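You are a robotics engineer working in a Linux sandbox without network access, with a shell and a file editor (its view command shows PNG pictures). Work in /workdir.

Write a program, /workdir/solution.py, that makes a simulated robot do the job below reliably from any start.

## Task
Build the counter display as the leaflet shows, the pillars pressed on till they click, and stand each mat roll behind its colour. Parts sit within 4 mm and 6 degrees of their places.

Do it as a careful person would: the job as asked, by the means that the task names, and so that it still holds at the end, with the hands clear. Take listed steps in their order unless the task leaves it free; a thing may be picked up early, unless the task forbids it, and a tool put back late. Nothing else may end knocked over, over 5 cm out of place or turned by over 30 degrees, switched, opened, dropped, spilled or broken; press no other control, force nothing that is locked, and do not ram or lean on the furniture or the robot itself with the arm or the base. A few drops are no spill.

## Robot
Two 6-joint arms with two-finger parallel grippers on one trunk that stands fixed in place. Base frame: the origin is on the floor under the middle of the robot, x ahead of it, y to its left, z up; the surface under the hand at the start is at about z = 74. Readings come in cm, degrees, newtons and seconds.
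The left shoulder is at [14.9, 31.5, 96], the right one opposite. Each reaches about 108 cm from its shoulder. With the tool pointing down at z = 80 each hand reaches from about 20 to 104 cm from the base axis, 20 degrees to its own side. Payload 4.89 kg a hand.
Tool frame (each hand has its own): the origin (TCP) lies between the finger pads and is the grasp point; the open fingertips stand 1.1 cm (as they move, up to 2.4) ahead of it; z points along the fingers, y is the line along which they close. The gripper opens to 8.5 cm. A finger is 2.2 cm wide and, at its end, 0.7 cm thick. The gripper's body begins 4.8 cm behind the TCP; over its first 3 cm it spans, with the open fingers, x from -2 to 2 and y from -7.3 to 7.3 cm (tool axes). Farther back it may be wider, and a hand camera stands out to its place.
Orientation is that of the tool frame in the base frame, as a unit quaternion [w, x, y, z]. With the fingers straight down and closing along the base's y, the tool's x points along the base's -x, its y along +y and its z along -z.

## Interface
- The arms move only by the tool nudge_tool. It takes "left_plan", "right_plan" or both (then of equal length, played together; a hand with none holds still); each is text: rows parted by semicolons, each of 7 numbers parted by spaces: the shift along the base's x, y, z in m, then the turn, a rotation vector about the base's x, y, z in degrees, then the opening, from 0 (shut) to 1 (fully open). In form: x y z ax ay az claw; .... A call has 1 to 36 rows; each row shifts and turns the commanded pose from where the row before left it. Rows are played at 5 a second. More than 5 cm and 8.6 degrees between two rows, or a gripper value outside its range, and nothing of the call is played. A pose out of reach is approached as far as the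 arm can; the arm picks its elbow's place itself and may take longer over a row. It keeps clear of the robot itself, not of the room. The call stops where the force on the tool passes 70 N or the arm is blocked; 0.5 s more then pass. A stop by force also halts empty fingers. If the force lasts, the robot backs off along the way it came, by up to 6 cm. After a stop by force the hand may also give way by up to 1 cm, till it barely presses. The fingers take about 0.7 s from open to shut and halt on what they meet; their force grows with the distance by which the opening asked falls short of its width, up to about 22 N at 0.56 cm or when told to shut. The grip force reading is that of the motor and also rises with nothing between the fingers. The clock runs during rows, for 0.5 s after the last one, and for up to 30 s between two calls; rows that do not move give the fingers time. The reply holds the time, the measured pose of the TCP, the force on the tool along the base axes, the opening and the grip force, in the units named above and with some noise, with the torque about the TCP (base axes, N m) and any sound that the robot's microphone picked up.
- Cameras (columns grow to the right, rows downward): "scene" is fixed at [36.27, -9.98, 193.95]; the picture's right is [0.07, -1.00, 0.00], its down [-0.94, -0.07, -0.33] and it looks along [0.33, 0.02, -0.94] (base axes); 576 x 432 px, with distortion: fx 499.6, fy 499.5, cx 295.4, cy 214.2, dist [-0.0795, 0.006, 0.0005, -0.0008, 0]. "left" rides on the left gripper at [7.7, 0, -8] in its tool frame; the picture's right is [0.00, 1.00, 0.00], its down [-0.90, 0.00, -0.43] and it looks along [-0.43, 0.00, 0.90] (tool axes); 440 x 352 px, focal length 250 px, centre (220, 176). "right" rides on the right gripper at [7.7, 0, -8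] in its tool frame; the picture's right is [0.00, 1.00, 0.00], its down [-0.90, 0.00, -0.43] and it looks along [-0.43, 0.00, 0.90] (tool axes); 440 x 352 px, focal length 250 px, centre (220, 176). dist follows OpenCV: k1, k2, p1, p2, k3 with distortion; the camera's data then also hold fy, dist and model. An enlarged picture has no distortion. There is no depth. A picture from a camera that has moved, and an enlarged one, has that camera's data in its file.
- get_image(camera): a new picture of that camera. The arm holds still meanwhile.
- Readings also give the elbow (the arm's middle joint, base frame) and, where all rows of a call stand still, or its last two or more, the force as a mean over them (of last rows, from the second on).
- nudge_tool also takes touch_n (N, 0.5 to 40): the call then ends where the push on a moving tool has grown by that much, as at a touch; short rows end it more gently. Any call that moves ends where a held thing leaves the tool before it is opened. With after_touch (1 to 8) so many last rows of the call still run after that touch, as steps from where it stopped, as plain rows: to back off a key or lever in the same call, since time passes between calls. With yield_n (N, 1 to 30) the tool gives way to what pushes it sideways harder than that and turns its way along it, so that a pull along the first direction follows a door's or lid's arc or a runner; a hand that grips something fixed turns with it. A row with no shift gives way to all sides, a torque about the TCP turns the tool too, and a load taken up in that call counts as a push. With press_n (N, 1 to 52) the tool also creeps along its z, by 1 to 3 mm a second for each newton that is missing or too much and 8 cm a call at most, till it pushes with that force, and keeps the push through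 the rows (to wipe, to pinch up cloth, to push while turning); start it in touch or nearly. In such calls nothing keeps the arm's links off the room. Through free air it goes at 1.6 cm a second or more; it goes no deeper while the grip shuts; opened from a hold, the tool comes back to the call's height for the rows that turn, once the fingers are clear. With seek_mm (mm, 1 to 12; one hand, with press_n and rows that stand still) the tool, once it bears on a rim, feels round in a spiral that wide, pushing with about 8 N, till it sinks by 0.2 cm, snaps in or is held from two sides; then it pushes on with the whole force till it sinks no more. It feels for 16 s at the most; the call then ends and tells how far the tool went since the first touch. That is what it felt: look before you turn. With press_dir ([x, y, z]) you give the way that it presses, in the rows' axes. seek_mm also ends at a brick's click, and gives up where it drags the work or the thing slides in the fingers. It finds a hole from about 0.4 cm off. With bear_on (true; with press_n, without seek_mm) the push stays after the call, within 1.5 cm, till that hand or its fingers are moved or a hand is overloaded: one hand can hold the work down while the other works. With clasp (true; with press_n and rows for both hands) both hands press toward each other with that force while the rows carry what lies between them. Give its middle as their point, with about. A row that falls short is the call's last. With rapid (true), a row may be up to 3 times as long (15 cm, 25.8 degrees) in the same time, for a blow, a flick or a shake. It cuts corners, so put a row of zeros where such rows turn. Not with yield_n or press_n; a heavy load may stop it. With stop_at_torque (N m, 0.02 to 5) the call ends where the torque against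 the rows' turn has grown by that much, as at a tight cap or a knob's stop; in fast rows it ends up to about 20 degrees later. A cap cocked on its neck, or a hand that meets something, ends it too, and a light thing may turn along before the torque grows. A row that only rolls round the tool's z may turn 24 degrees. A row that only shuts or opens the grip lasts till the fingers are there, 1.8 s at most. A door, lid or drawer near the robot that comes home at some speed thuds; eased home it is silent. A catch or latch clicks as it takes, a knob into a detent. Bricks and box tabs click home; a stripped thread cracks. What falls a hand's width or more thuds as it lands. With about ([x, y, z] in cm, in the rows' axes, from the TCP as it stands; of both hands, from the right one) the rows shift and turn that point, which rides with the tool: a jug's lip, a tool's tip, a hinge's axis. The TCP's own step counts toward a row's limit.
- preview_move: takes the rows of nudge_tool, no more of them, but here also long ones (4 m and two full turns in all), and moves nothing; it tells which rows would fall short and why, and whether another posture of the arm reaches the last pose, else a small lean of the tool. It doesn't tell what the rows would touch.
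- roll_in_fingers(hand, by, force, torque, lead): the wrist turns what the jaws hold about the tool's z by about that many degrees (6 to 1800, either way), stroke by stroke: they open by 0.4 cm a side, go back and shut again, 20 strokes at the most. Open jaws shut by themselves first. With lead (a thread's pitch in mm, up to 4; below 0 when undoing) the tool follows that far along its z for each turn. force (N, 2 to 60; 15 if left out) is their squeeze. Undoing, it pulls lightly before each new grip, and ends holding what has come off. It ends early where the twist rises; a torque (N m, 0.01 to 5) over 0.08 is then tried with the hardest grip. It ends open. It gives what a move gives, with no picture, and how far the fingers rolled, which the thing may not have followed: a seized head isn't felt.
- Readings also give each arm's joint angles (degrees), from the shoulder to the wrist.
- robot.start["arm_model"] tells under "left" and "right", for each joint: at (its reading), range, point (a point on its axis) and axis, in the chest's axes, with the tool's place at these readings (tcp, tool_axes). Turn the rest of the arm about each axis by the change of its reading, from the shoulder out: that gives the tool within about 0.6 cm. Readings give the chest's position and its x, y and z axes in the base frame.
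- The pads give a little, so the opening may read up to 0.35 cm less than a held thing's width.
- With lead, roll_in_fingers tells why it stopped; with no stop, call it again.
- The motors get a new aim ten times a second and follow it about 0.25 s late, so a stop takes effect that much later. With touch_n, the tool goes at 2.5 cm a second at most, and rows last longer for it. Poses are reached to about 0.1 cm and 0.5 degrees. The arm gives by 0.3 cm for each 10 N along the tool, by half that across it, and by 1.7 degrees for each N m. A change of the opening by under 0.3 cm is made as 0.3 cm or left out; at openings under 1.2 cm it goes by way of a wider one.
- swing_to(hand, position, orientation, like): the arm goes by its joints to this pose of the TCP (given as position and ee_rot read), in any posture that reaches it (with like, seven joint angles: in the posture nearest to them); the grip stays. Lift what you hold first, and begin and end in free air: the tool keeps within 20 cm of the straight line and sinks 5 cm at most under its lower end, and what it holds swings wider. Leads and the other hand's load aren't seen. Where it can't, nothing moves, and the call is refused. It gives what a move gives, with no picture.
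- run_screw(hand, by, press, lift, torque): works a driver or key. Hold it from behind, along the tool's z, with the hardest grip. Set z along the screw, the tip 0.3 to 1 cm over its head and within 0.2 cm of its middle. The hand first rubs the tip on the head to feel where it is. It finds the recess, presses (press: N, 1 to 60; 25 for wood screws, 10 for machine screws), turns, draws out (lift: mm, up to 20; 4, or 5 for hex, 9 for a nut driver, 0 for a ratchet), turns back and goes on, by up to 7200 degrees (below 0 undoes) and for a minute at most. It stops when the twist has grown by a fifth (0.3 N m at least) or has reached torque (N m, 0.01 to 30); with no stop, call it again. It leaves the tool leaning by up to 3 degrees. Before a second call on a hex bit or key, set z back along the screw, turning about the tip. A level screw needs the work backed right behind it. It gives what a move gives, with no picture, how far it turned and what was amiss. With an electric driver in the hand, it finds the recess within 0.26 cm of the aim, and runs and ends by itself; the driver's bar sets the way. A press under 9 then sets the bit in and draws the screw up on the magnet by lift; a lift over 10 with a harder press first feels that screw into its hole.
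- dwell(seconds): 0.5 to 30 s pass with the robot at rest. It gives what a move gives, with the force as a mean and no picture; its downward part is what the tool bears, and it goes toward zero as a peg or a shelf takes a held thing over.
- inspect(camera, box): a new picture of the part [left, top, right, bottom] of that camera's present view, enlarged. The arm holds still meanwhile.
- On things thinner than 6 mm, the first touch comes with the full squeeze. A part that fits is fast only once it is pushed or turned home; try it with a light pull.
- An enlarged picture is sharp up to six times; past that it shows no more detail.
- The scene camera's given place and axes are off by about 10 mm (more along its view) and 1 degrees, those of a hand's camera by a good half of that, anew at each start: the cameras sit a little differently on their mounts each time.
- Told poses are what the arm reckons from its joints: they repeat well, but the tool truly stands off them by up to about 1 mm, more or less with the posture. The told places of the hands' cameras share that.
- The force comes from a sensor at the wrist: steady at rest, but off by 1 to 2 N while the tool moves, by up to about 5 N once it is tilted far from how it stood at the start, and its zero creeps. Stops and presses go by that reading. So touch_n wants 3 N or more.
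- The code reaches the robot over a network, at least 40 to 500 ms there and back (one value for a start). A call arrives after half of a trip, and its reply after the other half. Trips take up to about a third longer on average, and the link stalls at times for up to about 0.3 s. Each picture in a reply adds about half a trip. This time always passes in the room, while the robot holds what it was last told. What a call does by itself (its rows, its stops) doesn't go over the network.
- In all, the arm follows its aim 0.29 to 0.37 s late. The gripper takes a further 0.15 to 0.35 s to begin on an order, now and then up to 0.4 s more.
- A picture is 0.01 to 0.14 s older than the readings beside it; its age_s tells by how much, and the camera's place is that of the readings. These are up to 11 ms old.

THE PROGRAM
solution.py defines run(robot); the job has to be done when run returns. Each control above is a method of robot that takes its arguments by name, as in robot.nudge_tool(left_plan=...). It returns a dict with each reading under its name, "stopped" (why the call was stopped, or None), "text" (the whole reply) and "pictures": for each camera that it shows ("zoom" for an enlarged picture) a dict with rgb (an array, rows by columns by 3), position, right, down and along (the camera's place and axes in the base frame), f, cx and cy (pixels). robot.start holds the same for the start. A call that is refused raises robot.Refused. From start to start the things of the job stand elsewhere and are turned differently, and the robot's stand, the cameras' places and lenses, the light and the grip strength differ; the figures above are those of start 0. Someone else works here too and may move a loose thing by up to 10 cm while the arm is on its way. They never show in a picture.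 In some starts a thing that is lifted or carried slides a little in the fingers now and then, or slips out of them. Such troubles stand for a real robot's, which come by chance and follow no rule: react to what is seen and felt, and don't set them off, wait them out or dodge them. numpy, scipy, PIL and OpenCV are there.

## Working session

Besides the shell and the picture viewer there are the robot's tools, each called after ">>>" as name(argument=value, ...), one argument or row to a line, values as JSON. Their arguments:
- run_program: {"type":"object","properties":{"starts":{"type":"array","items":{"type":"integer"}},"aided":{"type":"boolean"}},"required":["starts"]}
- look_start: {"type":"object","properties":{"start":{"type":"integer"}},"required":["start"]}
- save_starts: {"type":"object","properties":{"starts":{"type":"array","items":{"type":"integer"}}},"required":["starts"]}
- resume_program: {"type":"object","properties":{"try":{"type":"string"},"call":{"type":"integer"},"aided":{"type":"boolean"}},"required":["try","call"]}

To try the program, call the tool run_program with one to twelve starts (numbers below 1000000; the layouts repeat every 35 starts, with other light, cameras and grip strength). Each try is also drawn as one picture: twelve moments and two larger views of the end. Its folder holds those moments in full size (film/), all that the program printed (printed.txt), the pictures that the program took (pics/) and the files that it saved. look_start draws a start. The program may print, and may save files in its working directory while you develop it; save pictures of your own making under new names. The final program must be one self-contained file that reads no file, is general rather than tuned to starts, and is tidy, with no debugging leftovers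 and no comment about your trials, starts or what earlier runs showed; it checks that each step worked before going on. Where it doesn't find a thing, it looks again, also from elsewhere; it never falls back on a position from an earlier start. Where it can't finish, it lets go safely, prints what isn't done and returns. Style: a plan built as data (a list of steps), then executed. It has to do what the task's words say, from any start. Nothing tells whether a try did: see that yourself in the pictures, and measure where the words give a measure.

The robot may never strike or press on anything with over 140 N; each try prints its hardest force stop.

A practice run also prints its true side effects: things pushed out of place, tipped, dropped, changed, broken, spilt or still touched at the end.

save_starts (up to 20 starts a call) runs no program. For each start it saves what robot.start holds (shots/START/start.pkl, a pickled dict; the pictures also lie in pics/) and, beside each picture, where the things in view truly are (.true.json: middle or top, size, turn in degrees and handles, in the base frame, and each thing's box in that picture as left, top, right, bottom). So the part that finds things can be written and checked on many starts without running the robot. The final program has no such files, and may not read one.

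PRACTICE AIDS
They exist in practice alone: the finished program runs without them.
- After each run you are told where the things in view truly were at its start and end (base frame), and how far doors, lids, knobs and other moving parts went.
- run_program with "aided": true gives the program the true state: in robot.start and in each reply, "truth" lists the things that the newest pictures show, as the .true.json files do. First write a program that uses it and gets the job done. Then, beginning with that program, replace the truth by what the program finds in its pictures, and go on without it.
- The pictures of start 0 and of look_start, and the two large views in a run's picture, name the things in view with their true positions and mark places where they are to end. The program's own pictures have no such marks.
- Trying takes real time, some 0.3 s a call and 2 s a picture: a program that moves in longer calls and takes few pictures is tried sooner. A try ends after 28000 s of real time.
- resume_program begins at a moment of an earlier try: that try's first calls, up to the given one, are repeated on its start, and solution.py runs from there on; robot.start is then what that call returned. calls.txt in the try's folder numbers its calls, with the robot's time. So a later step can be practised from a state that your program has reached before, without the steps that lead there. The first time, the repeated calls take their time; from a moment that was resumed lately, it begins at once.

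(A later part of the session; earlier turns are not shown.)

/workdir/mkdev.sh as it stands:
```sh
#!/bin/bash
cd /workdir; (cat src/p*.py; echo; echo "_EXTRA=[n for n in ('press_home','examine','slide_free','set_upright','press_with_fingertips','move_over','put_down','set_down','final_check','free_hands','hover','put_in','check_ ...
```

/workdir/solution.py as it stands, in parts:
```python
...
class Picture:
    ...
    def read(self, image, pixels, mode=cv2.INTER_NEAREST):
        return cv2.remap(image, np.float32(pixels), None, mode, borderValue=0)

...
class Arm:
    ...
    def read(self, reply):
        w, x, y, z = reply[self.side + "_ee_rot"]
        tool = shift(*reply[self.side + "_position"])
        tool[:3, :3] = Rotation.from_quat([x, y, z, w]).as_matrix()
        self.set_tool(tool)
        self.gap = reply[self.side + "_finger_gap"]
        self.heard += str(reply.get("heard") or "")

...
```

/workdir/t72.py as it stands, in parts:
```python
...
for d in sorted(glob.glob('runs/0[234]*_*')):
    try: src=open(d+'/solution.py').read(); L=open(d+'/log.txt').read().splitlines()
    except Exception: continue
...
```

View /workdir/v/a.png

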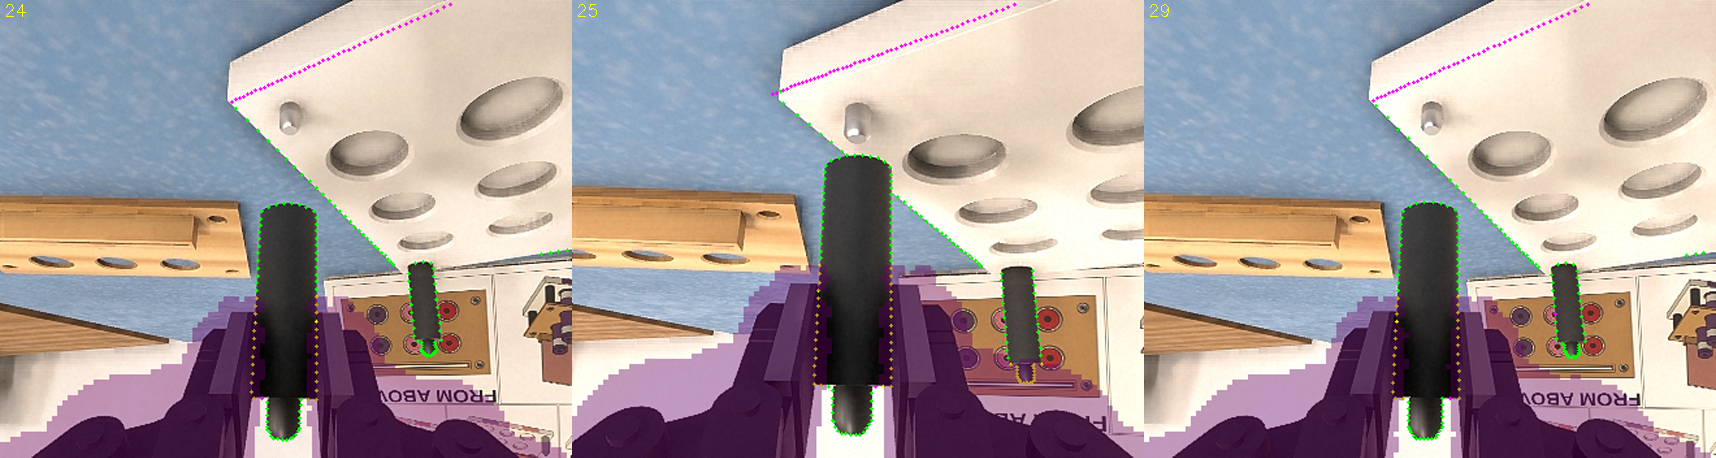

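```bash
cd /workdir && python3 - <<'E'
import glob,re
s=''.join(open(f).read() for f in sorted(glob.glob('src/p*.py')))
s=re.sub(r'\n{4,}','\n\n\n',s)
open('solution.py','w').write(s)
E
python3 -m py_compile solution.py && wc solution.py && grep -nE "open\(|pickle|truth|_LOG|debug|TODO|trial|start [0-9]" solution.py; grep -n "print(" solution.py; tail -22 solution.py; cp solution.py final_v1.py; ls runs/044_start150
```

```text
 1956 11272 90408 solution.py
313:    """What each pixel shows. A channel that is clipped may in truth be brighter than it reads."""
1808:    def is_open(self, work):
1914:            if step.is_open(work):
1935:    return [step for step in plan if step.is_open(work)]
1902:            print(f"looking round: {trouble}")
1918:            print(f"{step.name}: {trouble}")
1927:        print(trouble)
1950:        print(trouble)
1954:        print(f"clearing the hands: {trouble}")
1956:    print("Not done: " + ", ".join(undone) if undone else "The display is built.")
    return [step for step in plan if step.is_open(work)]


def run(robot):
    work, plan = Workplace(robot), []
    try:
        get_ready(work)
        plan = make_plan(work.display[0])
        for _ in range(ROUNDS):
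            for step in open_steps(work, plan):
                carry_out(work, step)
            work.survey()
            if not open_steps(work, plan):
                break
    except Trouble as trouble:
        print(trouble)
    try:
        withdraw(work)
    except Trouble as trouble:
        print(f"clearing the hands: {trouble}")
    undone = [step.name for step in open_steps(work, plan)] if plan else ["everything"]
    print("Not done: " + ", ".join(undone) if undone else "The display is built.")
calls.txt
dev.pkl
film
film.png
log.txt
pics
printed.txt
solution.py
```

>>> run_program(
  starts=[25,26,27,28,29,30,31,32,33,34],
)

```text
start 25: the program ran to its end; ended at 679 s after 288 calls; force stops 0; side effects: none; picture: runs/045_start25/film.png
truly, at the start (base frame, cm): display base middle [88.5, 5.5, 75.5], turned -143.0 degrees; mat roll middle [83.0, 31.7, 82.1], turned 33.0 degrees; mat roll middle [75.2, 29.2, 82.1], turned 83.0 degrees; header card middle [101.8, 35.9, 83.1], turned -121.0 degrees; mat roll middle [80.4, 39.5, 82.1], turned -117.0 degrees; mat roll middle [80.3, 26.6, 82.1], turned 133.0 degrees; hole deck middle [94.1, -27.4, 75.3], turned 172.0 degrees; mat roll middle [85.6, 36.9, 82.1], turned -67.0 degrees; mat roll middle [77.8, 34.4, 82.1], turned -17.0 degrees; pillar middle [80.1, -10.9, 77.5], turned -120.0 degrees; pillar middle [77.8, -17.2, 77.5], turned -113.0 degrees; pillar middle [73.2, -16.4, 77.5], turned -69.0 degrees; pillar middle [76.2, -27.6, 75.0], turned 9.0 degrees
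truly, at the end (base frame, cm): display base middle [88.5, 5.6, 75.5], turned -143.0 degrees; mat roll middle [90.7, 12.4, 82.7], turned -80.0 degrees; mat roll middle [94.2, 7.8, 82.7], turned 45.0 degrees; header card middle [91.9, 1.1, 90.1], turned -143.0 degrees; mat roll middle [86.1, 9.0, 82.7], turned -140.0 degrees; mat roll middle [89.5, 4.3, 82.7], turned 110.0 degrees; hole deck middle [88.5, 5.6, 83.3], turned -143.0 degrees; mat roll middle [81.4, 5.5, 82.7], turned -75.0 degrees; mat roll middle [84.8, 0.8, 82.7], turned -40.0 degrees; pillar middle [83.6, -5.2, 79.6], turned -114.0 degrees; pillar middle [93.5, 16.3, 79.6], turned -91.0 degrees; pillar middle [100.3, 7.2, 79.6], turned -47.0 degrees; pillar middle [76.8, 3.9, 79.6], turned -158.0 degrees
the deck on the pillars: the deck is not where it was
The display is built.

start 26: the program ran to its end; ended at 635 s after 269 calls; force stops 0; side effects: none; picture: runs/045_start26/film.png
truly, at the start (base frame, cm): display base middle [83.1, -2.8, 75.5], turned 173.0 degrees; mat roll middle [74.2, 26.3, 82.1], turned 65.0 degrees; mat roll middle [68.9, 20.1, 82.1], turned 115.0 degrees; header card middle [86.1, 30.7, 83.1], turned -101.0 degrees; mat roll middle [68.0, 31.6, 82.1], turned -85.0 degrees; mat roll middle [74.7, 20.5, 82.1], turned 165.0 degrees; hole deck middle [86.4, -44.0, 75.3], turned 170.0 degrees; mat roll middle [73.8, 32.1, 82.1], turned -35.0 degrees; mat roll middle [68.5, 25.8, 82.1], turned 15.0 degrees; pillar middle [75.6, -20.0, 75.0], turned 88.0 degrees; pillar middle [67.2, -21.9, 75.0], turned 166.0 degrees; pillar middle [74.4, -29.4, 75.0], turned 56.0 degrees; pillar middle [62.5, -38.3, 75.0], turned -62.0 degrees; roll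 holder middle [71.3, 26.1, 75.6], turned -85.0 degrees
truly, at the end (base frame, cm): display base middle [83.1, -2.8, 75.5], turned 173.0 degrees; mat roll middle [89.4, 0.5, 82.7], turned 132.0 degrees; mat roll middle [88.7, -5.0, 82.7], turned 92.0 degrees; header card middle [82.3, -8.5, 90.1], turned 173.0 degrees; mat roll middle [83.7, 1.4, 82.7], turned -93.0 degrees; mat roll middle [82.9, -4.4, 82.7], turned 142.0 degrees; hole deck middle [83.1, -2.8, 83.3], turned 173.0 degrees; mat roll middle [77.8, 2.0, 82.7], turned -88.0 degrees; mat roll middle [77.0, -3.6, 82.7], turned -7.0 degrees; pillar middle [92.7, -9.8, 79.6], turned -173.0 degrees; pillar middle [72.1, -7.1, 79.6], turned 156.0 degrees; pillar middle [73.5, 4.2, 79.6], turned -158.0 degrees; pillar middle [94.2, 1.6, 79.6], turned -158.0 degrees
The display is built.

start 27: the program ran to its end; ended at 732 s after 287 calls; force stops 0; side effects: none; picture: runs/045_start27/film.png
truly, at the start (base frame, cm): display base middle [81.8, -0.3, 75.5], turned 178.0 degrees; mat roll middle [74.7, 22.0, 82.1], turned 48.0 degrees; mat roll middle [67.9, 17.5, 82.1], turned 98.0 degrees; header card middle [89.3, 32.3, 83.1], turned -78.0 degrees; mat roll middle [70.2, 28.9, 82.1], turned -102.0 degrees; mat roll middle [73.6, 16.3, 82.1], turned 148.0 degrees; hole deck middle [83.6, -39.2, 75.3], turned 91.0 degrees; mat roll middle [75.9, 27.7, 82.1], turned -52.0 degrees; mat roll middle [69.0, 23.2, 82.1], turned -2.0 degrees; pillar middle [71.3, -20.3, 77.5], turned -122.0 degrees; pillar middle [61.2, -9.0, 77.5], turned -77.0 degrees; pillar middle [78.8, -14.4, 77.5], turned -78.0 degrees; pillar middle [68.4, -27.2, 77.5], turned -79.0 degrees; roll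 holder middle [71.9, 22.6, 75.6], turned -102.0 degrees; card holder middle [89.3, 32.3, 75.7], turned -78.0 degrees
truly, at the end (base frame, cm): display base middle [82.1, 0.1, 75.5], turned 178.0 degrees; mat roll middle [88.1, 4.2, 82.7], turned -120.0 degrees; mat roll middle [87.8, -1.8, 82.7], turned 82.0 degrees; header card middle [81.8, -5.9, 90.1], turned -2.0 degrees; mat roll middle [82.2, 4.3, 82.7], turned -89.0 degrees; mat roll middle [82.0, -1.5, 82.7], turned 132.0 degrees; hole deck middle [82.1, 0.0, 83.3], turned 178.0 degrees; mat roll middle [76.2, -1.4, 82.7], turned -68.0 degrees; mat roll middle [76.5, 4.4, 82.7], turned -48.0 degrees; pillar middle [71.9, 6.1, 79.6], turned -109.0 degrees; pillar middle [92.3, -5.9, 79.6], turned -79.0 degrees; pillar middle [71.5, -5.3, 79.6], turned -74.0 degrees
pillar 2 on its stud: the pillar has slipped out of the fingers
The display is built.

start 28: the program ran to its end; ended at 581 s after 257 calls; force stops 0; side effects: none; picture: runs/045_start28/film.png
truly, at the start (base frame, cm): display base middle [83.6, 3.1, 75.5], turned -1.0 degrees; mat roll middle [83.6, 30.7, 82.1], turned 78.0 degrees; mat roll middle [79.8, 23.4, 82.1], turned 128.0 degrees; header card middle [95.2, 35.4, 83.1], turned -92.0 degrees; mat roll middle [76.3, 34.4, 82.1], turned -72.0 degrees; mat roll middle [85.4, 25.1, 82.1], turned 178.0 degrees; hole deck middle [89.1, -28.7, 75.3], turned -87.0 degrees; mat roll middle [81.8, 36.2, 82.1], turned -22.0 degrees; mat roll middle [78.1, 28.9, 82.1], turned 28.0 degrees; pillar middle [80.7, -11.8, 75.0], turned 150.0 degrees; pillar middle [69.7, -16.0, 75.0], turned 3.0 degrees; pillar middle [74.7, -24.1, 77.5], turned -89.0 degrees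; pillar middle [73.9, -35.4, 75.0], turned -24.0 degrees; roll holder middle [80.8, 29.8, 75.6], turned -72.0 degrees; card holder middle [95.2, 35.4, 75.7], turned -92.0 degrees
truly, at the end (base frame, cm): display base middle [83.6, 3.1, 75.5], turned -1.0 degrees; mat roll middle [77.8, -1.0, 82.7], turned 62.0 degrees; mat roll middle [77.8, 4.8, 82.7], turned 82.0 degrees; header card middle [83.7, 8.8, 90.1], turned 179.0 degrees; mat roll middle [83.6, -1.1, 82.7], turned -87.0 degrees; mat roll middle [83.7, 4.7, 82.7], turned 73.0 degrees; hole deck middle [83.6, 3.1, 83.3], turned -1.0 degrees; mat roll middle [89.3, -1.1, 82.7], turned 82.0 degrees; mat roll middle [89.4, 4.8, 82.7], turned 12.0 degrees; pillar middle [73.1, -2.5, 79.6], turned -166.0 degrees; pillar middle [73.3, 8.9, 79.6], turned -150.0 degrees; pillar middle [94.1, 8.7, 79.6], turned -74.0 degrees; pillar middle [93.9, -2.7, 79.6], turned -166.0 degrees
The display is built.

start 29: the program ran to its end; ended at 757 s after 307 calls; force stops 0; side effects: none; picture: runs/045_start29/film.png
truly, at the start (base frame, cm): display base middle [87.7, 11.2, 75.5], turned 1.0 degrees; mat roll middle [86.7, 33.7, 82.1], turned 47.0 degrees; mat roll middle [79.8, 29.3, 82.1], turned 97.0 degrees; header card middle [109.2, 33.9, 83.1], turned -105.0 degrees; mat roll middle [82.4, 40.6, 82.1], turned -103.0 degrees; mat roll middle [85.4, 28.0, 82.1], turned 147.0 degrees; hole deck middle [94.9, -24.7, 75.3], turned 175.0 degrees; mat roll middle [88.1, 39.3, 82.1], turned -53.0 degrees; mat roll middle [81.1, 35.0, 82.1], turned -3.0 degrees; pillar middle [79.6, -6.8, 75.0], turned 172.0 degrees; pillar middle [76.1, -14.1, 75.0], turned 154.0 degrees; pillar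 middle [78.7, -21.0, 77.5], turned -128.0 degrees; pillar middle [77.2, -27.7, 77.5], turned -114.0 degrees
truly, at the end (base frame, cm): display base middle [87.7, 11.3, 75.5], turned 1.0 degrees; mat roll middle [81.8, 12.7, 82.7], turned 0.0 degrees; mat roll middle [82.0, 7.0, 82.7], turned 83.0 degrees; header card middle [109.2, 33.9, 83.1], turned -105.0 degrees; mat roll middle [87.8, 7.1, 82.7], turned -130.0 degrees; mat roll middle [87.7, 13.0, 82.7], turned 73.0 degrees; hole deck middle [87.7, 11.3, 83.3], turned 1.0 degrees; mat roll middle [93.7, 7.2, 82.7], turned -22.0 degrees; mat roll middle [93.4, 13.1, 82.7], turned 12.0 degrees; pillar middle [77.4, 5.4, 79.6], turned -149.0 degrees; pillar middle [77.2, 16.8, 79.6], turned -149.0 degrees; pillar middle [97.9, 17.2, 79.6], turned -112.0 degrees; pillar middle [98.2, 5.8, 79.6], turned -98.0 degrees
the back red roll: the red roll has slipped out of the fingers
the header card in its slot: no grip serves for the card
the header card in its slot: no grip serves for the card
the header card in its slot: no grip serves for the card
the header card in its slot: no grip serves for the card
the header card in its slot: no grip serves for the card
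gave up on the header card in its slot
Not done: the header card in its slot

start 30: the program ran to its end; ended at 682 s after 274 calls; force stops 0; side effects: none; picture: runs/045_start30/film.png
truly, at the start (base frame, cm): display base middle [83.6, 4.6, 75.5], turned -90.0 degrees; mat roll middle [79.3, 33.0, 82.1], turned 27.0 degrees; mat roll middle [71.3, 31.3, 82.1], turned 77.0 degrees; header card middle [104.5, 31.7, 83.1], turned -87.0 degrees; mat roll middle [77.5, 41.0, 82.1], turned -123.0 degrees; mat roll middle [76.2, 28.1, 82.1], turned 127.0 degrees; hole deck middle [89.8, -25.5, 75.3], turned 15.0 degrees; mat roll middle [82.4, 37.9, 82.1], turned -73.0 degrees; mat roll middle [74.4, 36.1, 82.1], turned -23.0 degrees; pillar middle [70.3, -7.1, 75.0], turned -85.0 degrees; pillar middle [73.0, -14.6, 77.5], turned -120.0 degrees; pillar middle [68.5, -16.4, 77.5], turned -77.0 degrees; pillar middle [69.4, -31.4, 77.5], turned -59.0 degrees
truly, at the end (base frame, cm): display base middle [83.6, 4.6, 75.5], turned -90.0 degrees; mat roll middle [79.5, 10.5, 82.7], turned -18.0 degrees; mat roll middle [85.2, 10.4, 82.7], turned 32.0 degrees; header card middle [89.3, 4.5, 90.1], turned -91.0 degrees; mat roll middle [85.1, 4.7, 82.7], turned 176.0 degrees; mat roll middle [79.5, 4.7, 82.7], turned 67.0 degrees; hole deck middle [83.6, 4.6, 83.3], turned -91.0 degrees; mat roll middle [79.3, -1.1, 82.7], turned -133.0 degrees; mat roll middle [85.1, -1.3, 82.7], turned -53.0 degrees; pillar middle [77.9, -5.8, 79.6], turned -165.0 degrees; pillar middle [89.3, -5.9, 79.6], turned -121.0 degrees; pillar middle [89.4, 14.9, 79.6], turned -78.0 degrees; pillar middle [78.0, 15.0, 79.6], turned -30.0 degrees
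The display is built.

start 31: the program ran to its end; ended at 719 s after 271 calls; force stops 0; side effects: none; picture: runs/045_start31/film.png
truly, at the start (base frame, cm): display base middle [81.0, 11.3, 75.5], turned 102.0 degrees; mat roll middle [72.2, 37.2, 82.1], turned 51.0 degrees; mat roll middle [65.5, 32.4, 82.1], turned 101.0 degrees; header card middle [84.8, 43.2, 83.1], turned -102.0 degrees; mat roll middle [67.3, 43.9, 82.1], turned -99.0 degrees; mat roll middle [71.3, 31.5, 82.1], turned 151.0 degrees; hole deck middle [84.4, -19.7, 75.3], turned 73.0 degrees; mat roll middle [73.1, 43.0, 82.1], turned -49.0 degrees; mat roll middle [66.4, 38.1, 82.1], turned 1.0 degrees; pillar middle [64.3, -4.0, 75.0], turned -146.0 degrees; pillar middle [63.9, -10.7, 77.5], turned -94.0 degrees; pillar middle [61.5, -14.6, 77.5], turned -70.0 degrees; pillar middle [66.7, -18.0, 75.0], turned -73.0 degrees; roll holder middle [69.3, 37.7, 75.6], turned -99.0 degrees; card holder middle [84.8, 43.2, 75.7], turned -102.0 degrees
truly, at the end (base frame, cm): display base middle [81.0, 11.3, 75.5], turned 102.0 degrees; mat roll middle [80.5, 5.3, 82.7], turned -87.0 degrees; mat roll middle [86.3, 6.7, 82.7], turned 53.0 degrees; header card middle [75.4, 10.1, 90.1], turned 102.0 degrees; mat roll middle [79.5, 11.1, 82.7], turned 168.0 degrees; mat roll middle [85.3, 12.2, 82.7], turned 74.0 degrees; hole deck middle [81.0, 11.4, 83.3], turned 102.0 degrees; mat roll middle [83.9, 18.0, 82.7], turned -98.0 degrees; mat roll middle [78.3, 16.7, 82.7], turned -48.0 degrees; pillar middle [77.5, 0.0, 79.6], turned 161.0 degrees; pillar middle [88.7, 2.3, 79.6], turned -59.0 degrees; pillar middle [73.3, 20.4, 79.6], turned -138.0 degrees
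The display is built.

start 32: the program ran to its end; ended at 551 s after 260 calls; force stops 0; side effects: none; picture: runs/045_start32/film.png
truly, at the start (base frame, cm): display base middle [83.7, -0.6, 75.5], turned -95.0 degrees; mat roll middle [89.5, 23.7, 82.1], turned 50.0 degrees; mat roll middle [82.8, 19.0, 82.1], turned 100.0 degrees; header card middle [102.1, 24.0, 83.1], turned -76.0 degrees; mat roll middle [84.7, 30.4, 82.1], turned -100.0 degrees; mat roll middle [88.5, 18.0, 82.1], turned 150.0 degrees; hole deck middle [92.5, -29.7, 75.3], turned -173.0 degrees; mat roll middle [90.4, 29.4, 82.1], turned -50.0 degrees; mat roll middle [83.7, 24.7, 82.1], turned 0.0 degrees; pillar middle [85.8, -16.7, 77.5], turned -73.0 degrees; pillar middle [77.2, -17.7, 77.5], turned -86.0 degrees; pillar middle [71.8, -24.5, 77.5], turned -75.0 degrees; pillar middle [75.6, -33.4, 77.5], turned -123.0 degrees
truly, at the end (base frame, cm): display base middle [83.6, -0.6, 75.5], turned -95.0 degrees; mat roll middle [79.9, 5.6, 82.7], turned 1.0 degrees; mat roll middle [85.7, 5.1, 82.7], turned 20.0 degrees; header card middle [89.4, -1.2, 90.1], turned -95.0 degrees; mat roll middle [85.4, -0.8, 82.7], turned -90.0 degrees; mat roll middle [79.5, -0.2, 82.7], turned 71.0 degrees; hole deck middle [83.7, -0.7, 83.3], turned -95.0 degrees; mat roll middle [84.7, -6.5, 82.7], turned -24.0 degrees; mat roll middle [79.0, -6.1, 82.7], turned -19.0 degrees; pillar middle [77.0, -10.5, 79.6], turned -78.0 degrees; pillar middle [90.2, 9.2, 79.6], turned -31.0 degrees; pillar middle [78.8, 10.2, 79.6], turned -44.0 degrees; pillar middle [88.4, -11.5, 79.6], turned -112.0 degrees
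The display is built.

start 33: the program ran to its end; ended at 480 s after 173 calls; force stops 0; side effects: none; picture: runs/045_start33/film.png
truly, at the start (base frame, cm): display base middle [83.8, -6.7, 75.5], turned -180.0 degrees; mat roll middle [79.1, 17.3, 82.1], turned 57.0 degrees; mat roll middle [73.0, 11.8, 82.1], turned 107.0 degrees; header card middle [95.6, 24.6, 83.1], turned -86.0 degrees; mat roll middle [73.6, 23.4, 82.1], turned -93.0 degrees; mat roll middle [78.8, 11.5, 82.1], turned 157.0 degrees; hole deck middle [93.4, -36.3, 75.3], turned -89.0 degrees; mat roll middle [79.4, 23.1, 82.1], turned -43.0 degrees; mat roll middle [73.3, 17.6, 82.1], turned 7.0 degrees; pillar middle [75.6, -19.5, 75.0], turned 7.0 degrees; pillar middle [68.9, -18.2, 77.5], turned -118.0 degrees; pillar middle [79.0, -36.2, 77.5], turned -80.0 degrees; pillar middle [74.4, -29.3, 75.0], turned -13.0 degrees; roll holder middle [76.2, 17.5, 75.6], turned -93.0 degrees
truly, at the end (base frame, cm): display base middle [83.7, -6.8, 75.5], turned -180.0 degrees; mat roll middle [79.1, 17.3, 82.1], turned 57.0 degrees; mat roll middle [73.0, 11.8, 82.1], turned 107.0 degrees; header card middle [95.6, 24.6, 83.1], turned -86.0 degrees; mat roll middle [73.6, 23.4, 82.1], turned -93.0 degrees; mat roll middle [78.8, 11.5, 82.1], turned 157.0 degrees; hole deck middle [93.4, -36.3, 75.3], turned -89.0 degrees; mat roll middle [79.4, 23.1, 82.1], turned -43.0 degrees; mat roll middle [73.3, 17.6, 82.1], turned 7.0 degrees; pillar middle [73.3, -12.6, 79.6], turned -164.0 degrees; pillar middle [94.1, -12.4, 79.6], turned -118.0 degrees; pillar middle [94.0, -1.0, 79.6], turned -65.0 degrees; pillar middle [73.2, -1.2, 79.6], turned -83.0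 degrees
pillar 3 on its stud: the pillar is not where it was
the deck on the pillars: no grip serves for the deck
the deck on the pillars: no grip serves for the deck
the deck on the pillars: no grip serves for the deck
the deck on the pillars: no grip serves for the deck
the deck on the pillars: no grip serves for the deck
gave up on the deck on the pillars
Not done: the deck on the pillars, the back red roll, the front red roll, the back pink roll, the front pink roll, the back purple roll, the front purple roll, the header card in its slot

start 34: the program ran to its end; ended at 557 s after 254 calls; force stops 0; side effects: none; picture: runs/045_start34/film.png
truly, at the start (base frame, cm): display base middle [77.7, 5.1, 75.5], turned -5.0 degrees; mat roll middle [73.6, 25.9, 82.1], turned 38.0 degrees; mat roll middle [66.0, 22.7, 82.1], turned 88.0 degrees; header card middle [91.7, 26.7, 83.1], turned -105.0 degrees; mat roll middle [70.4, 33.5, 82.1], turned -112.0 degrees; mat roll middle [71.4, 20.5, 82.1], turned 138.0 degrees; hole deck middle [79.6, -32.2, 75.3], turned -97.0 degrees; mat roll middle [75.8, 31.3, 82.1], turned -62.0 degrees; mat roll middle [68.2, 28.1, 82.1], turned -12.0 degrees; pillar middle [75.8, -14.2, 75.0], turned 32.0 degrees; pillar middle [64.7, -14.1, 77.5], turned -100.0 degrees; pillar middle [65.1, -23.9, 77.5], turned -115.0 degrees; pillar middle [65.5, -32.1, 77.5], turned -106.0 degrees; roll holder middle [70.9, 27.0, 75.6], turned -112.0 degrees; card holder middle [91.7, 26.7, 75.7], turned -105.0 degrees
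truly, at the end (base frame, cm): display base middle [77.6, 5.1, 75.5], turned -5.0 degrees; mat roll middle [71.5, 1.4, 82.7], turned 18.0 degrees; mat roll middle [71.9, 7.2, 82.7], turned 37.0 degrees; header card middle [78.1, 10.7, 90.1], turned 175.0 degrees; mat roll middle [77.1, 0.9, 82.7], turned -132.0 degrees; mat roll middle [77.7, 6.7, 82.7], turned -17.0 degrees; hole deck middle [77.6, 5.1, 83.3], turned -5.0 degrees; mat roll middle [83.5, 6.2, 82.7], turned -52.0 degrees; mat roll middle [83.0, 0.4, 82.7], turned -63.0 degrees; pillar middle [66.8, 0.3, 79.6], turned -156.0 degrees; pillar middle [87.5, -1.5, 79.6], turned -90.0 degrees; pillar middle [67.8, 11.7, 79.6], turned -90.0 degrees; pillar middle [88.5, 9.8, 79.6], turned -81.0 degrees
The display is built.
```

```bash
cd /workdir && wc -l src/*.py && cat src/p1_geometry.py src/p2_things.py
```

```text
  162 src/p1_geometry.py
  134 src/p2_things.py
  520 src/p3_vision.py
  373 src/p4_motion.py
  212 src/p5_cell.py
  556 src/p6_job.py
 1957 total
"""Builds the counter display: pillars, deck, mat rolls, header card.

Lengths are in cm, angles in degrees, poses are 4 x 4 matrices in the base frame.
"""
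from copy import copy
from dataclasses import dataclass, replace
from itertools import product

import cv2
import numpy as np
from scipy.ndimage import gaussian_filter, map_coordinates
from scipy.spatial.distance import cdist
from scipy.spatial.transform import Rotation


class Trouble(Exception):
    """Something did not go as planned; the step looks again and tries anew."""


# ---------------------------------------------------------------- poses

def shift(x=0.0, y=0.0, z=0.0):
    pose = np.eye(4)
    pose[:3, 3] = x, y, z
    return pose


def turn(x=0.0, y=0.0, z=0.0):
    pose = np.eye(4)
    pose[:3, :3] = cv2.Rodrigues(np.radians([float(x), float(y), float(z)]))[0]
    return pose


def offset(six):
    return shift(*six[:3]) @ turn(*six[3:])


def apply(pose, points):
    return np.asarray(points, float) @ pose[:3, :3].T + pose[:3, 3]


def placed(pose, position):
    pose = pose.copy()
    pose[:3, 3] = position
    return pose


def turn_between(a, b):
    return Rotation.from_matrix(b[:3, :3] @ a[:3, :3].T).as_rotvec(degrees=True)


def distance(a, b):
    return np.linalg.norm(a[:3, 3] - b[:3, 3])


def yaw_of(pose):
    return np.degrees(np.arctan2(pose[1, 0], pose[0, 0]))


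def straight(a, b, step=2.0, sweep=6.0):
    """The poses after a, up to b, on the straight way."""
    way, angle = b[:3, 3] - a[:3, 3], turn_between(a, b)
    count = int(max(1, np.ceil(np.linalg.norm(way) / step), np.ceil(np.linalg.norm(angle) / sweep)))
    return [placed(turn(*angle * k / count) @ a, a[:3, 3] + way * k / count)
            for k in range(1, count + 1)]


inv = np.linalg.inv
UP = np.array([0.0, 0.0, 1.0])
DOWN = turn(y=180)


def pointing(heading, tilt, roll=0.0):
    """The tool with its fingers down, leaning by tilt towards heading."""
    return turn(z=heading) @ turn(y=-tilt) @ DOWN @ turn(z=roll)


# ---------------------------------------------------------------- the robot's shape

SHOULDER = np.array([6.0, -42.0, 96.0])
UPPER_ARM, FOREARM, WRIST_SIDE, WRIST_LINK, HAND_LENGTH = 42.5, 39.2, 13.4, 10.0, 24.2
JOINT_LOW = np.array([-150.0, -80.0, 9.0, -60.0, 14.0, -171.0])
JOINT_HIGH = np.array([150.0, 108.0, 155.0, 265.0, 166.0, 171.0])
MIRROR = {"right": np.eye(4), "left": np.diag([1.0, -1.0, 1.0, 1.0])}
FULL_GAP = 8.5
CAMERA = shift(7.7, 0, -8) @ turn(y=-25.47) @ turn(z=90)


def solve_arm(side, tools):
    """Joint angles (NaN where out of reach) and the elbow and wrist points for tool poses."""
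    mirror = MIRROR[side]
    tools = mirror @ np.reshape(tools, (-1, 4, 4)) @ mirror
    x, z = tools[:, :3, 0], tools[:, :3, 2]
    wrist = tools[:, :3, 3] - HAND_LENGTH * z - SHOULDER
    radius = np.hypot(wrist[:, 0], wrist[:, 1])
    heading = np.arctan2(wrist[:, 1], wrist[:, 0]) - np.arcsin(np.minimum(WRIST_SIDE / radius, 1))
    ahead = np.column_stack([np.cos(heading), np.sin(heading), 0 * heading])
    inward = np.cross(UP, ahead)
    pitch = np.arctan2((z * ahead).sum(1), -z[:, 2])
    link = np.cos(pitch)[:, None] * ahead + np.sin(pitch)[:, None] * UP
    knuckle = wrist - WRIST_LINK * link
    out, up = (knuckle * ahead).sum(1), knuckle[:, 2]
    cosine = (out ** 2 + up ** 2 - UPPER_ARM ** 2 - FOREARM ** 2) / (2 * UPPER_ARM * FOREARM)
    bend = np.arccos(np.clip(cosine, -1, 1))
    lift = np.arctan2(out, up) - np.arctan2(FOREARM * np.sin(bend), UPPER_ARM + FOREARM * np.cos(bend))
    swing = np.arccos(np.clip((z * inward).sum(1), -1, 1))
    roll = np.arctan2(-(np.cross(link, x) * z).sum(1), -(link * x).sum(1))
    joints = np.degrees(np.column_stack([heading, lift, bend, pitch + lift + bend, swing, roll]))
    joints[((joints < JOINT_LOW) | (joints > JOINT_HIGH)).any(1)] = np.nan
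    elbow = UPPER_ARM * (np.sin(lift)[:, None] * ahead + np.cos(lift)[:, None] * UP)
    points = np.stack([elbow, knuckle - WRIST_SIDE * inward, knuckle, wrist], 1) + SHOULDER
    return joints, points @ mirror[:3, :3]


def tool_at(side, joints):
    heading, lift, bend, wrist, swing, roll = joints
    tool = (shift(*SHOULDER) @ turn(z=heading) @ turn(y=lift) @ shift(z=UPPER_ARM)
            @ turn(y=bend) @ shift(0, WRIST_SIDE, FOREARM) @ turn(y=-wrist) @ shift(WRIST_LINK)
            @ turn(x=90 - swing) @ DOWN @ turn(z=roll) @ shift(z=HAND_LENGTH))
    return MIRROR[side] @ tool @ MIRROR[side]


def reachable(side, tools):
    return np.isfinite(solve_arm(side, tools)[0][:, 0])


def fingertip(gap):
    """How far the fingertips stand ahead of the TCP."""
    return np.sqrt(5.72 ** 2 - (gap / 2 - 0.6) ** 2) - 3.29


def hand_balls(gap):
    """The hand as balls (x, y, z, radius) in the tool frame."""
    tip, pad = fingertip(gap), gap / 2
    finger = [(x, pad + y, tip, 0.0) for x in (-1.1, 0, 1.1) for y in (0, 0.7)]
    finger += [(x, pad + 0.65, tip - back, 0.65) for x in (-0.5, 0.5) for back in (1.0, 1.9, 2.8, 3.7)]
    joint = np.array([pad + 2.1, tip - 4.9])
    elbow = np.array([5.3 + 0.15 * gap, -6.2 - 0.25 * gap])
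    links = [(pad + 1.0, tip - 4.5), joint, (2 * joint + elbow) / 3, (joint + 2 * elbow) / 3, elbow]
    finger += [(x, y, z, 1.0) for x in (-0.9, 0.9) for y, z in links]
    finger += [(0, 1.2, -6.7, 1.9), (0, 2.6, -8.8, 1.9), (-4.2, 0.7, -9.3, 1.5)]
    body = [(2.7 * np.cos(a), 2.7 * np.sin(a), -11.3, 1.3) for a in np.arange(8) * np.pi / 4]
    body += [(0, 0, z, 4.1) for z in (-14.0, -17.0, -20.5, -24.0, -26.5)]
    body += [(8.1, 0, -9.9, 2.1), (5.2, 0, -11.4, 1.0)]
    finger = np.array(finger, float)
    return np.vstack([finger, finger * [1, -1, 1, 1], body])


def arm_balls(side, tools, carried):
    """Centres (one set for each pose) and radii of the balls that cover arm, hand and load."""
    tools = np.reshape(tools, (-1, 4, 4))
    elbow, first, second, third = solve_arm(side, tools)[1].transpose(1, 0, 2)
    links = [elbow + (first - elbow) * k for k in np.linspace(0.2, 1.0, 8)]
    links += [first + (second - first) * k for k in (-0.15, 0.35, 0.7, 1.0)]
    links += [second + (third - second) * k for k in (-0.25, 0.5)]
    inward, shoulder = second - first, apply(MIRROR[side], SHOULDER)
    upper = [shoulder + (elbow - shoulder) * k + inward for k in (0.4, 0.6, 0.8)]
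    upper += [elbow + inward * k for k in (0, 0.6, 1.2)]
    hand = carried[:, :3] @ tools[:, :3, :3].transpose(0, 2, 1) + tools[:, None, :3, 3]
    return (np.concatenate([hand, np.stack(links + upper, 1)], 1),
            np.r_[carried[:, 3], [4.8] * len(links), [6.5] * len(upper)])



# ---------------------------------------------------------------- the things

TABLE_TOP = 74.0
TABLE, FLOOR, WHITE, DARK, WOOD, RED, PINK, PURPLE = (1 << bit for bit in range(8))
GAUDY = RED | PINK | PURPLE


@dataclass
class Solid:
    """A box, or a rod along z. Where it has colours, its outline is looked for in pictures."""
    pose: np.ndarray
    half: np.ndarray
    colours: int
    is_rod: bool = False
    taper: float = 1.0

    def corners(self):
        x, y, z = self.half
        if self.is_rod:
            rim = circle(32) * self.half
        else:
            rim = np.array([(x, y, 0), (-x, y, 0), (-x, -y, 0), (x, -y, 0)])
        return apply(self.pose, np.vstack([rim - z * UP, self.taper * rim + z * UP]))

    def gap(self, points):
        """The signed distance of points from the surface."""
        local = np.abs((points - self.pose[:3, 3]) @ self.pose[:3, :3])
        if self.is_rod:
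            local[..., 0], local[..., 1] = np.hypot(local[..., 0], local[..., 1]), 0
        over = local - self.half
        return np.linalg.norm(np.maximum(over, 0), axis=-1) + np.minimum(over.max(-1), 0)

    def entry(self, eye, points, margin):
        """Where the rays from the eye (0) through points (1) enter; infinite where they miss."""
        size = np.maximum(self.half + margin, 1e-4)
        start = (eye - self.pose[:3, 3]) @ self.pose[:3, :3] / size
        way = (points - eye) @ self.pose[:3, :3] / size + 1e-9
        planes = np.stack([(sign - start) / way for sign in (-1, 1)])
        near, far = planes.min(0).max(1), planes.max(0).min(1)
        if self.is_rod:
            square = (way[:, :2] ** 2).sum(1)
            closest = -(way[:, :2] @ start[:2]) / square
            miss = ((start[:2] + closest[:, None] * way[:, :2]) ** 2).sum(1)
            chord = np.sqrt(np.maximum(1 - miss, 0) / square)
            near, far = np.maximum(near, closest - chord), np.minimum(far, closest + chord)
        return np.where((near < far) & (far > 0), near, np.inf)

    def balls(self):
        radius = self.half.min()
        axes = [np.linspace(-h, h, int(np.ceil(h)) + 1) for h in self.half - radius]
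        centres = apply(self.pose, np.stack(np.meshgrid(*axes), -1).reshape(-1, 3))
        return np.column_stack([centres, np.full(len(centres), radius)])


def circle(count):
    angles = np.arange(count) * 2 * np.pi / count
    return np.column_stack([np.cos(angles), np.sin(angles), 0 * angles])


def block(length, width, low, high, colours=0, y=0.0):
    return Solid(shift(0, y, (low + high) / 2), np.array([length, width, high - low]) / 2, colours)


def rod(radius, low, high, colours=0, x=0.0, y=0.0):
    half = np.array([radius, radius, (high - low) / 2])
    return Solid(shift(x, y, (low + high) / 2), half, colours, True)


def mat_roll(colour):
    """A mat roll: its ends and its label have its colour, the bands between them are white or grey."""
    return [rod(1.6, 0, 15), rod(1.6, 0.15, 1.1, colour), rod(1.6, 1.1, 3.35, WHITE | DARK),
            rod(1.6, 3.95, 11, colour), rod(1.6, 11.65, 13.9, WHITE | DARK), rod(1.6, 13.9, 14.85, colour)]


def leaf(side, colours=0):
    """One of the two boards of the leaflet's stand."""
    return Solid(shift(0, 4.75 * side, 13.25) @ turn(x=20 * side), np.array([21, 0.15, 14.1]), colours)


# Each thing's origin is the middle of its underside; its front is towards -y.
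STUDS = [(x, y) for x in (-10.4, 10.4) for y in (-5.7, 5.7)]
COLUMNS = {"red roll": -5.8, "pink roll": 0.0, "purple roll": 5.8}
ROWS = (-4.2, 1.6)
RECESSES = [(x, y) for x in COLUMNS.values() for y in ROWS]
SLOT = 5.7
TAGS = [Solid(shift(x, -7.5, 1.04), np.array([2.33, 0.01, 0.68]), GAUDY) for x in COLUMNS.values()]
SHAPES = {
    "base": [block(24, 15, 0, 2), block(24, 15, 1.99, 2, WHITE)] + TAGS
    + [rod(0.4, 2, 3, 0, *at) for at in STUDS],
    "pillar": [rod(0.98, 0, 6, DARK), rod(0.49, 6, 6.8, DARK),
               replace(rod(0.49, 6.8, 7.1, DARK), taper=0.6)],
    "deck": [block(24, 15, 0, 0.6, WOOD), block(18.1, 1.5, 0.6, 2.6, WOOD, SLOT)],
    "card": [block(17, 0.4, 0, 15, WHITE | RED | PINK)]
    + [block(16.87, 0.02, 10.48, 14.93, RED | PINK, y) for y in (-0.2, 0.2)],
    "roll holder": [block(19, 12.8, 0, 3.2, WOOD)],
    "card holder": [block(20, 7, 0, 1.6), block(18.1, 1.5, 1.6, 3.4)],
    "table": [block(300, 300, -30, 0)],
    "unseen": [block(140, 70, 0, 17), block(140, 30, 0, 27, 0, 28)],
    "leaflet": [leaf(-1, WHITE), leaf(1), block(41, 18.5, 0, 0.4)],
    **{kind: mat_roll(colour) for kind, colour in zip(COLUMNS, (RED, PINK, PURPLE))},
}
HOLES = {"deck": [rod(1.78, 0, 0.45, WOOD, *at) for at in RECESSES]}


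@dataclass(eq=False)
class Thing:
    kind: str
    pose: np.ndarray
    squeeze: float = 1.0  # a roll gives between the fingers

    def solids(self, shapes=SHAPES):
        return [replace(solid, pose=self.pose @ solid.pose, half=solid.half * (1, self.squeeze, 1))
                for solid in shapes.get(self.kind, [])]

    def corners(self):
        return np.vstack([solid.corners() for solid in self.solids()])

    def is_rod(self):
        return SHAPES[self.kind][0].is_rod

    def is_lying(self):
        return abs(self.pose[2, 2]) < 0.5

    def middle(self):
        return self.solids()[0].pose[:3, 3]

    def gap(self, points):
        return np.min([solid.gap(points) for solid in self.solids()], axis=0)


THE_TABLE = Thing("table", shift(90, 0, TABLE_TOP))
UNSEEN = Thing("unseen", shift(90, 0, TABLE_TOP) @ turn(z=-90))  # where things may stand before a look
```

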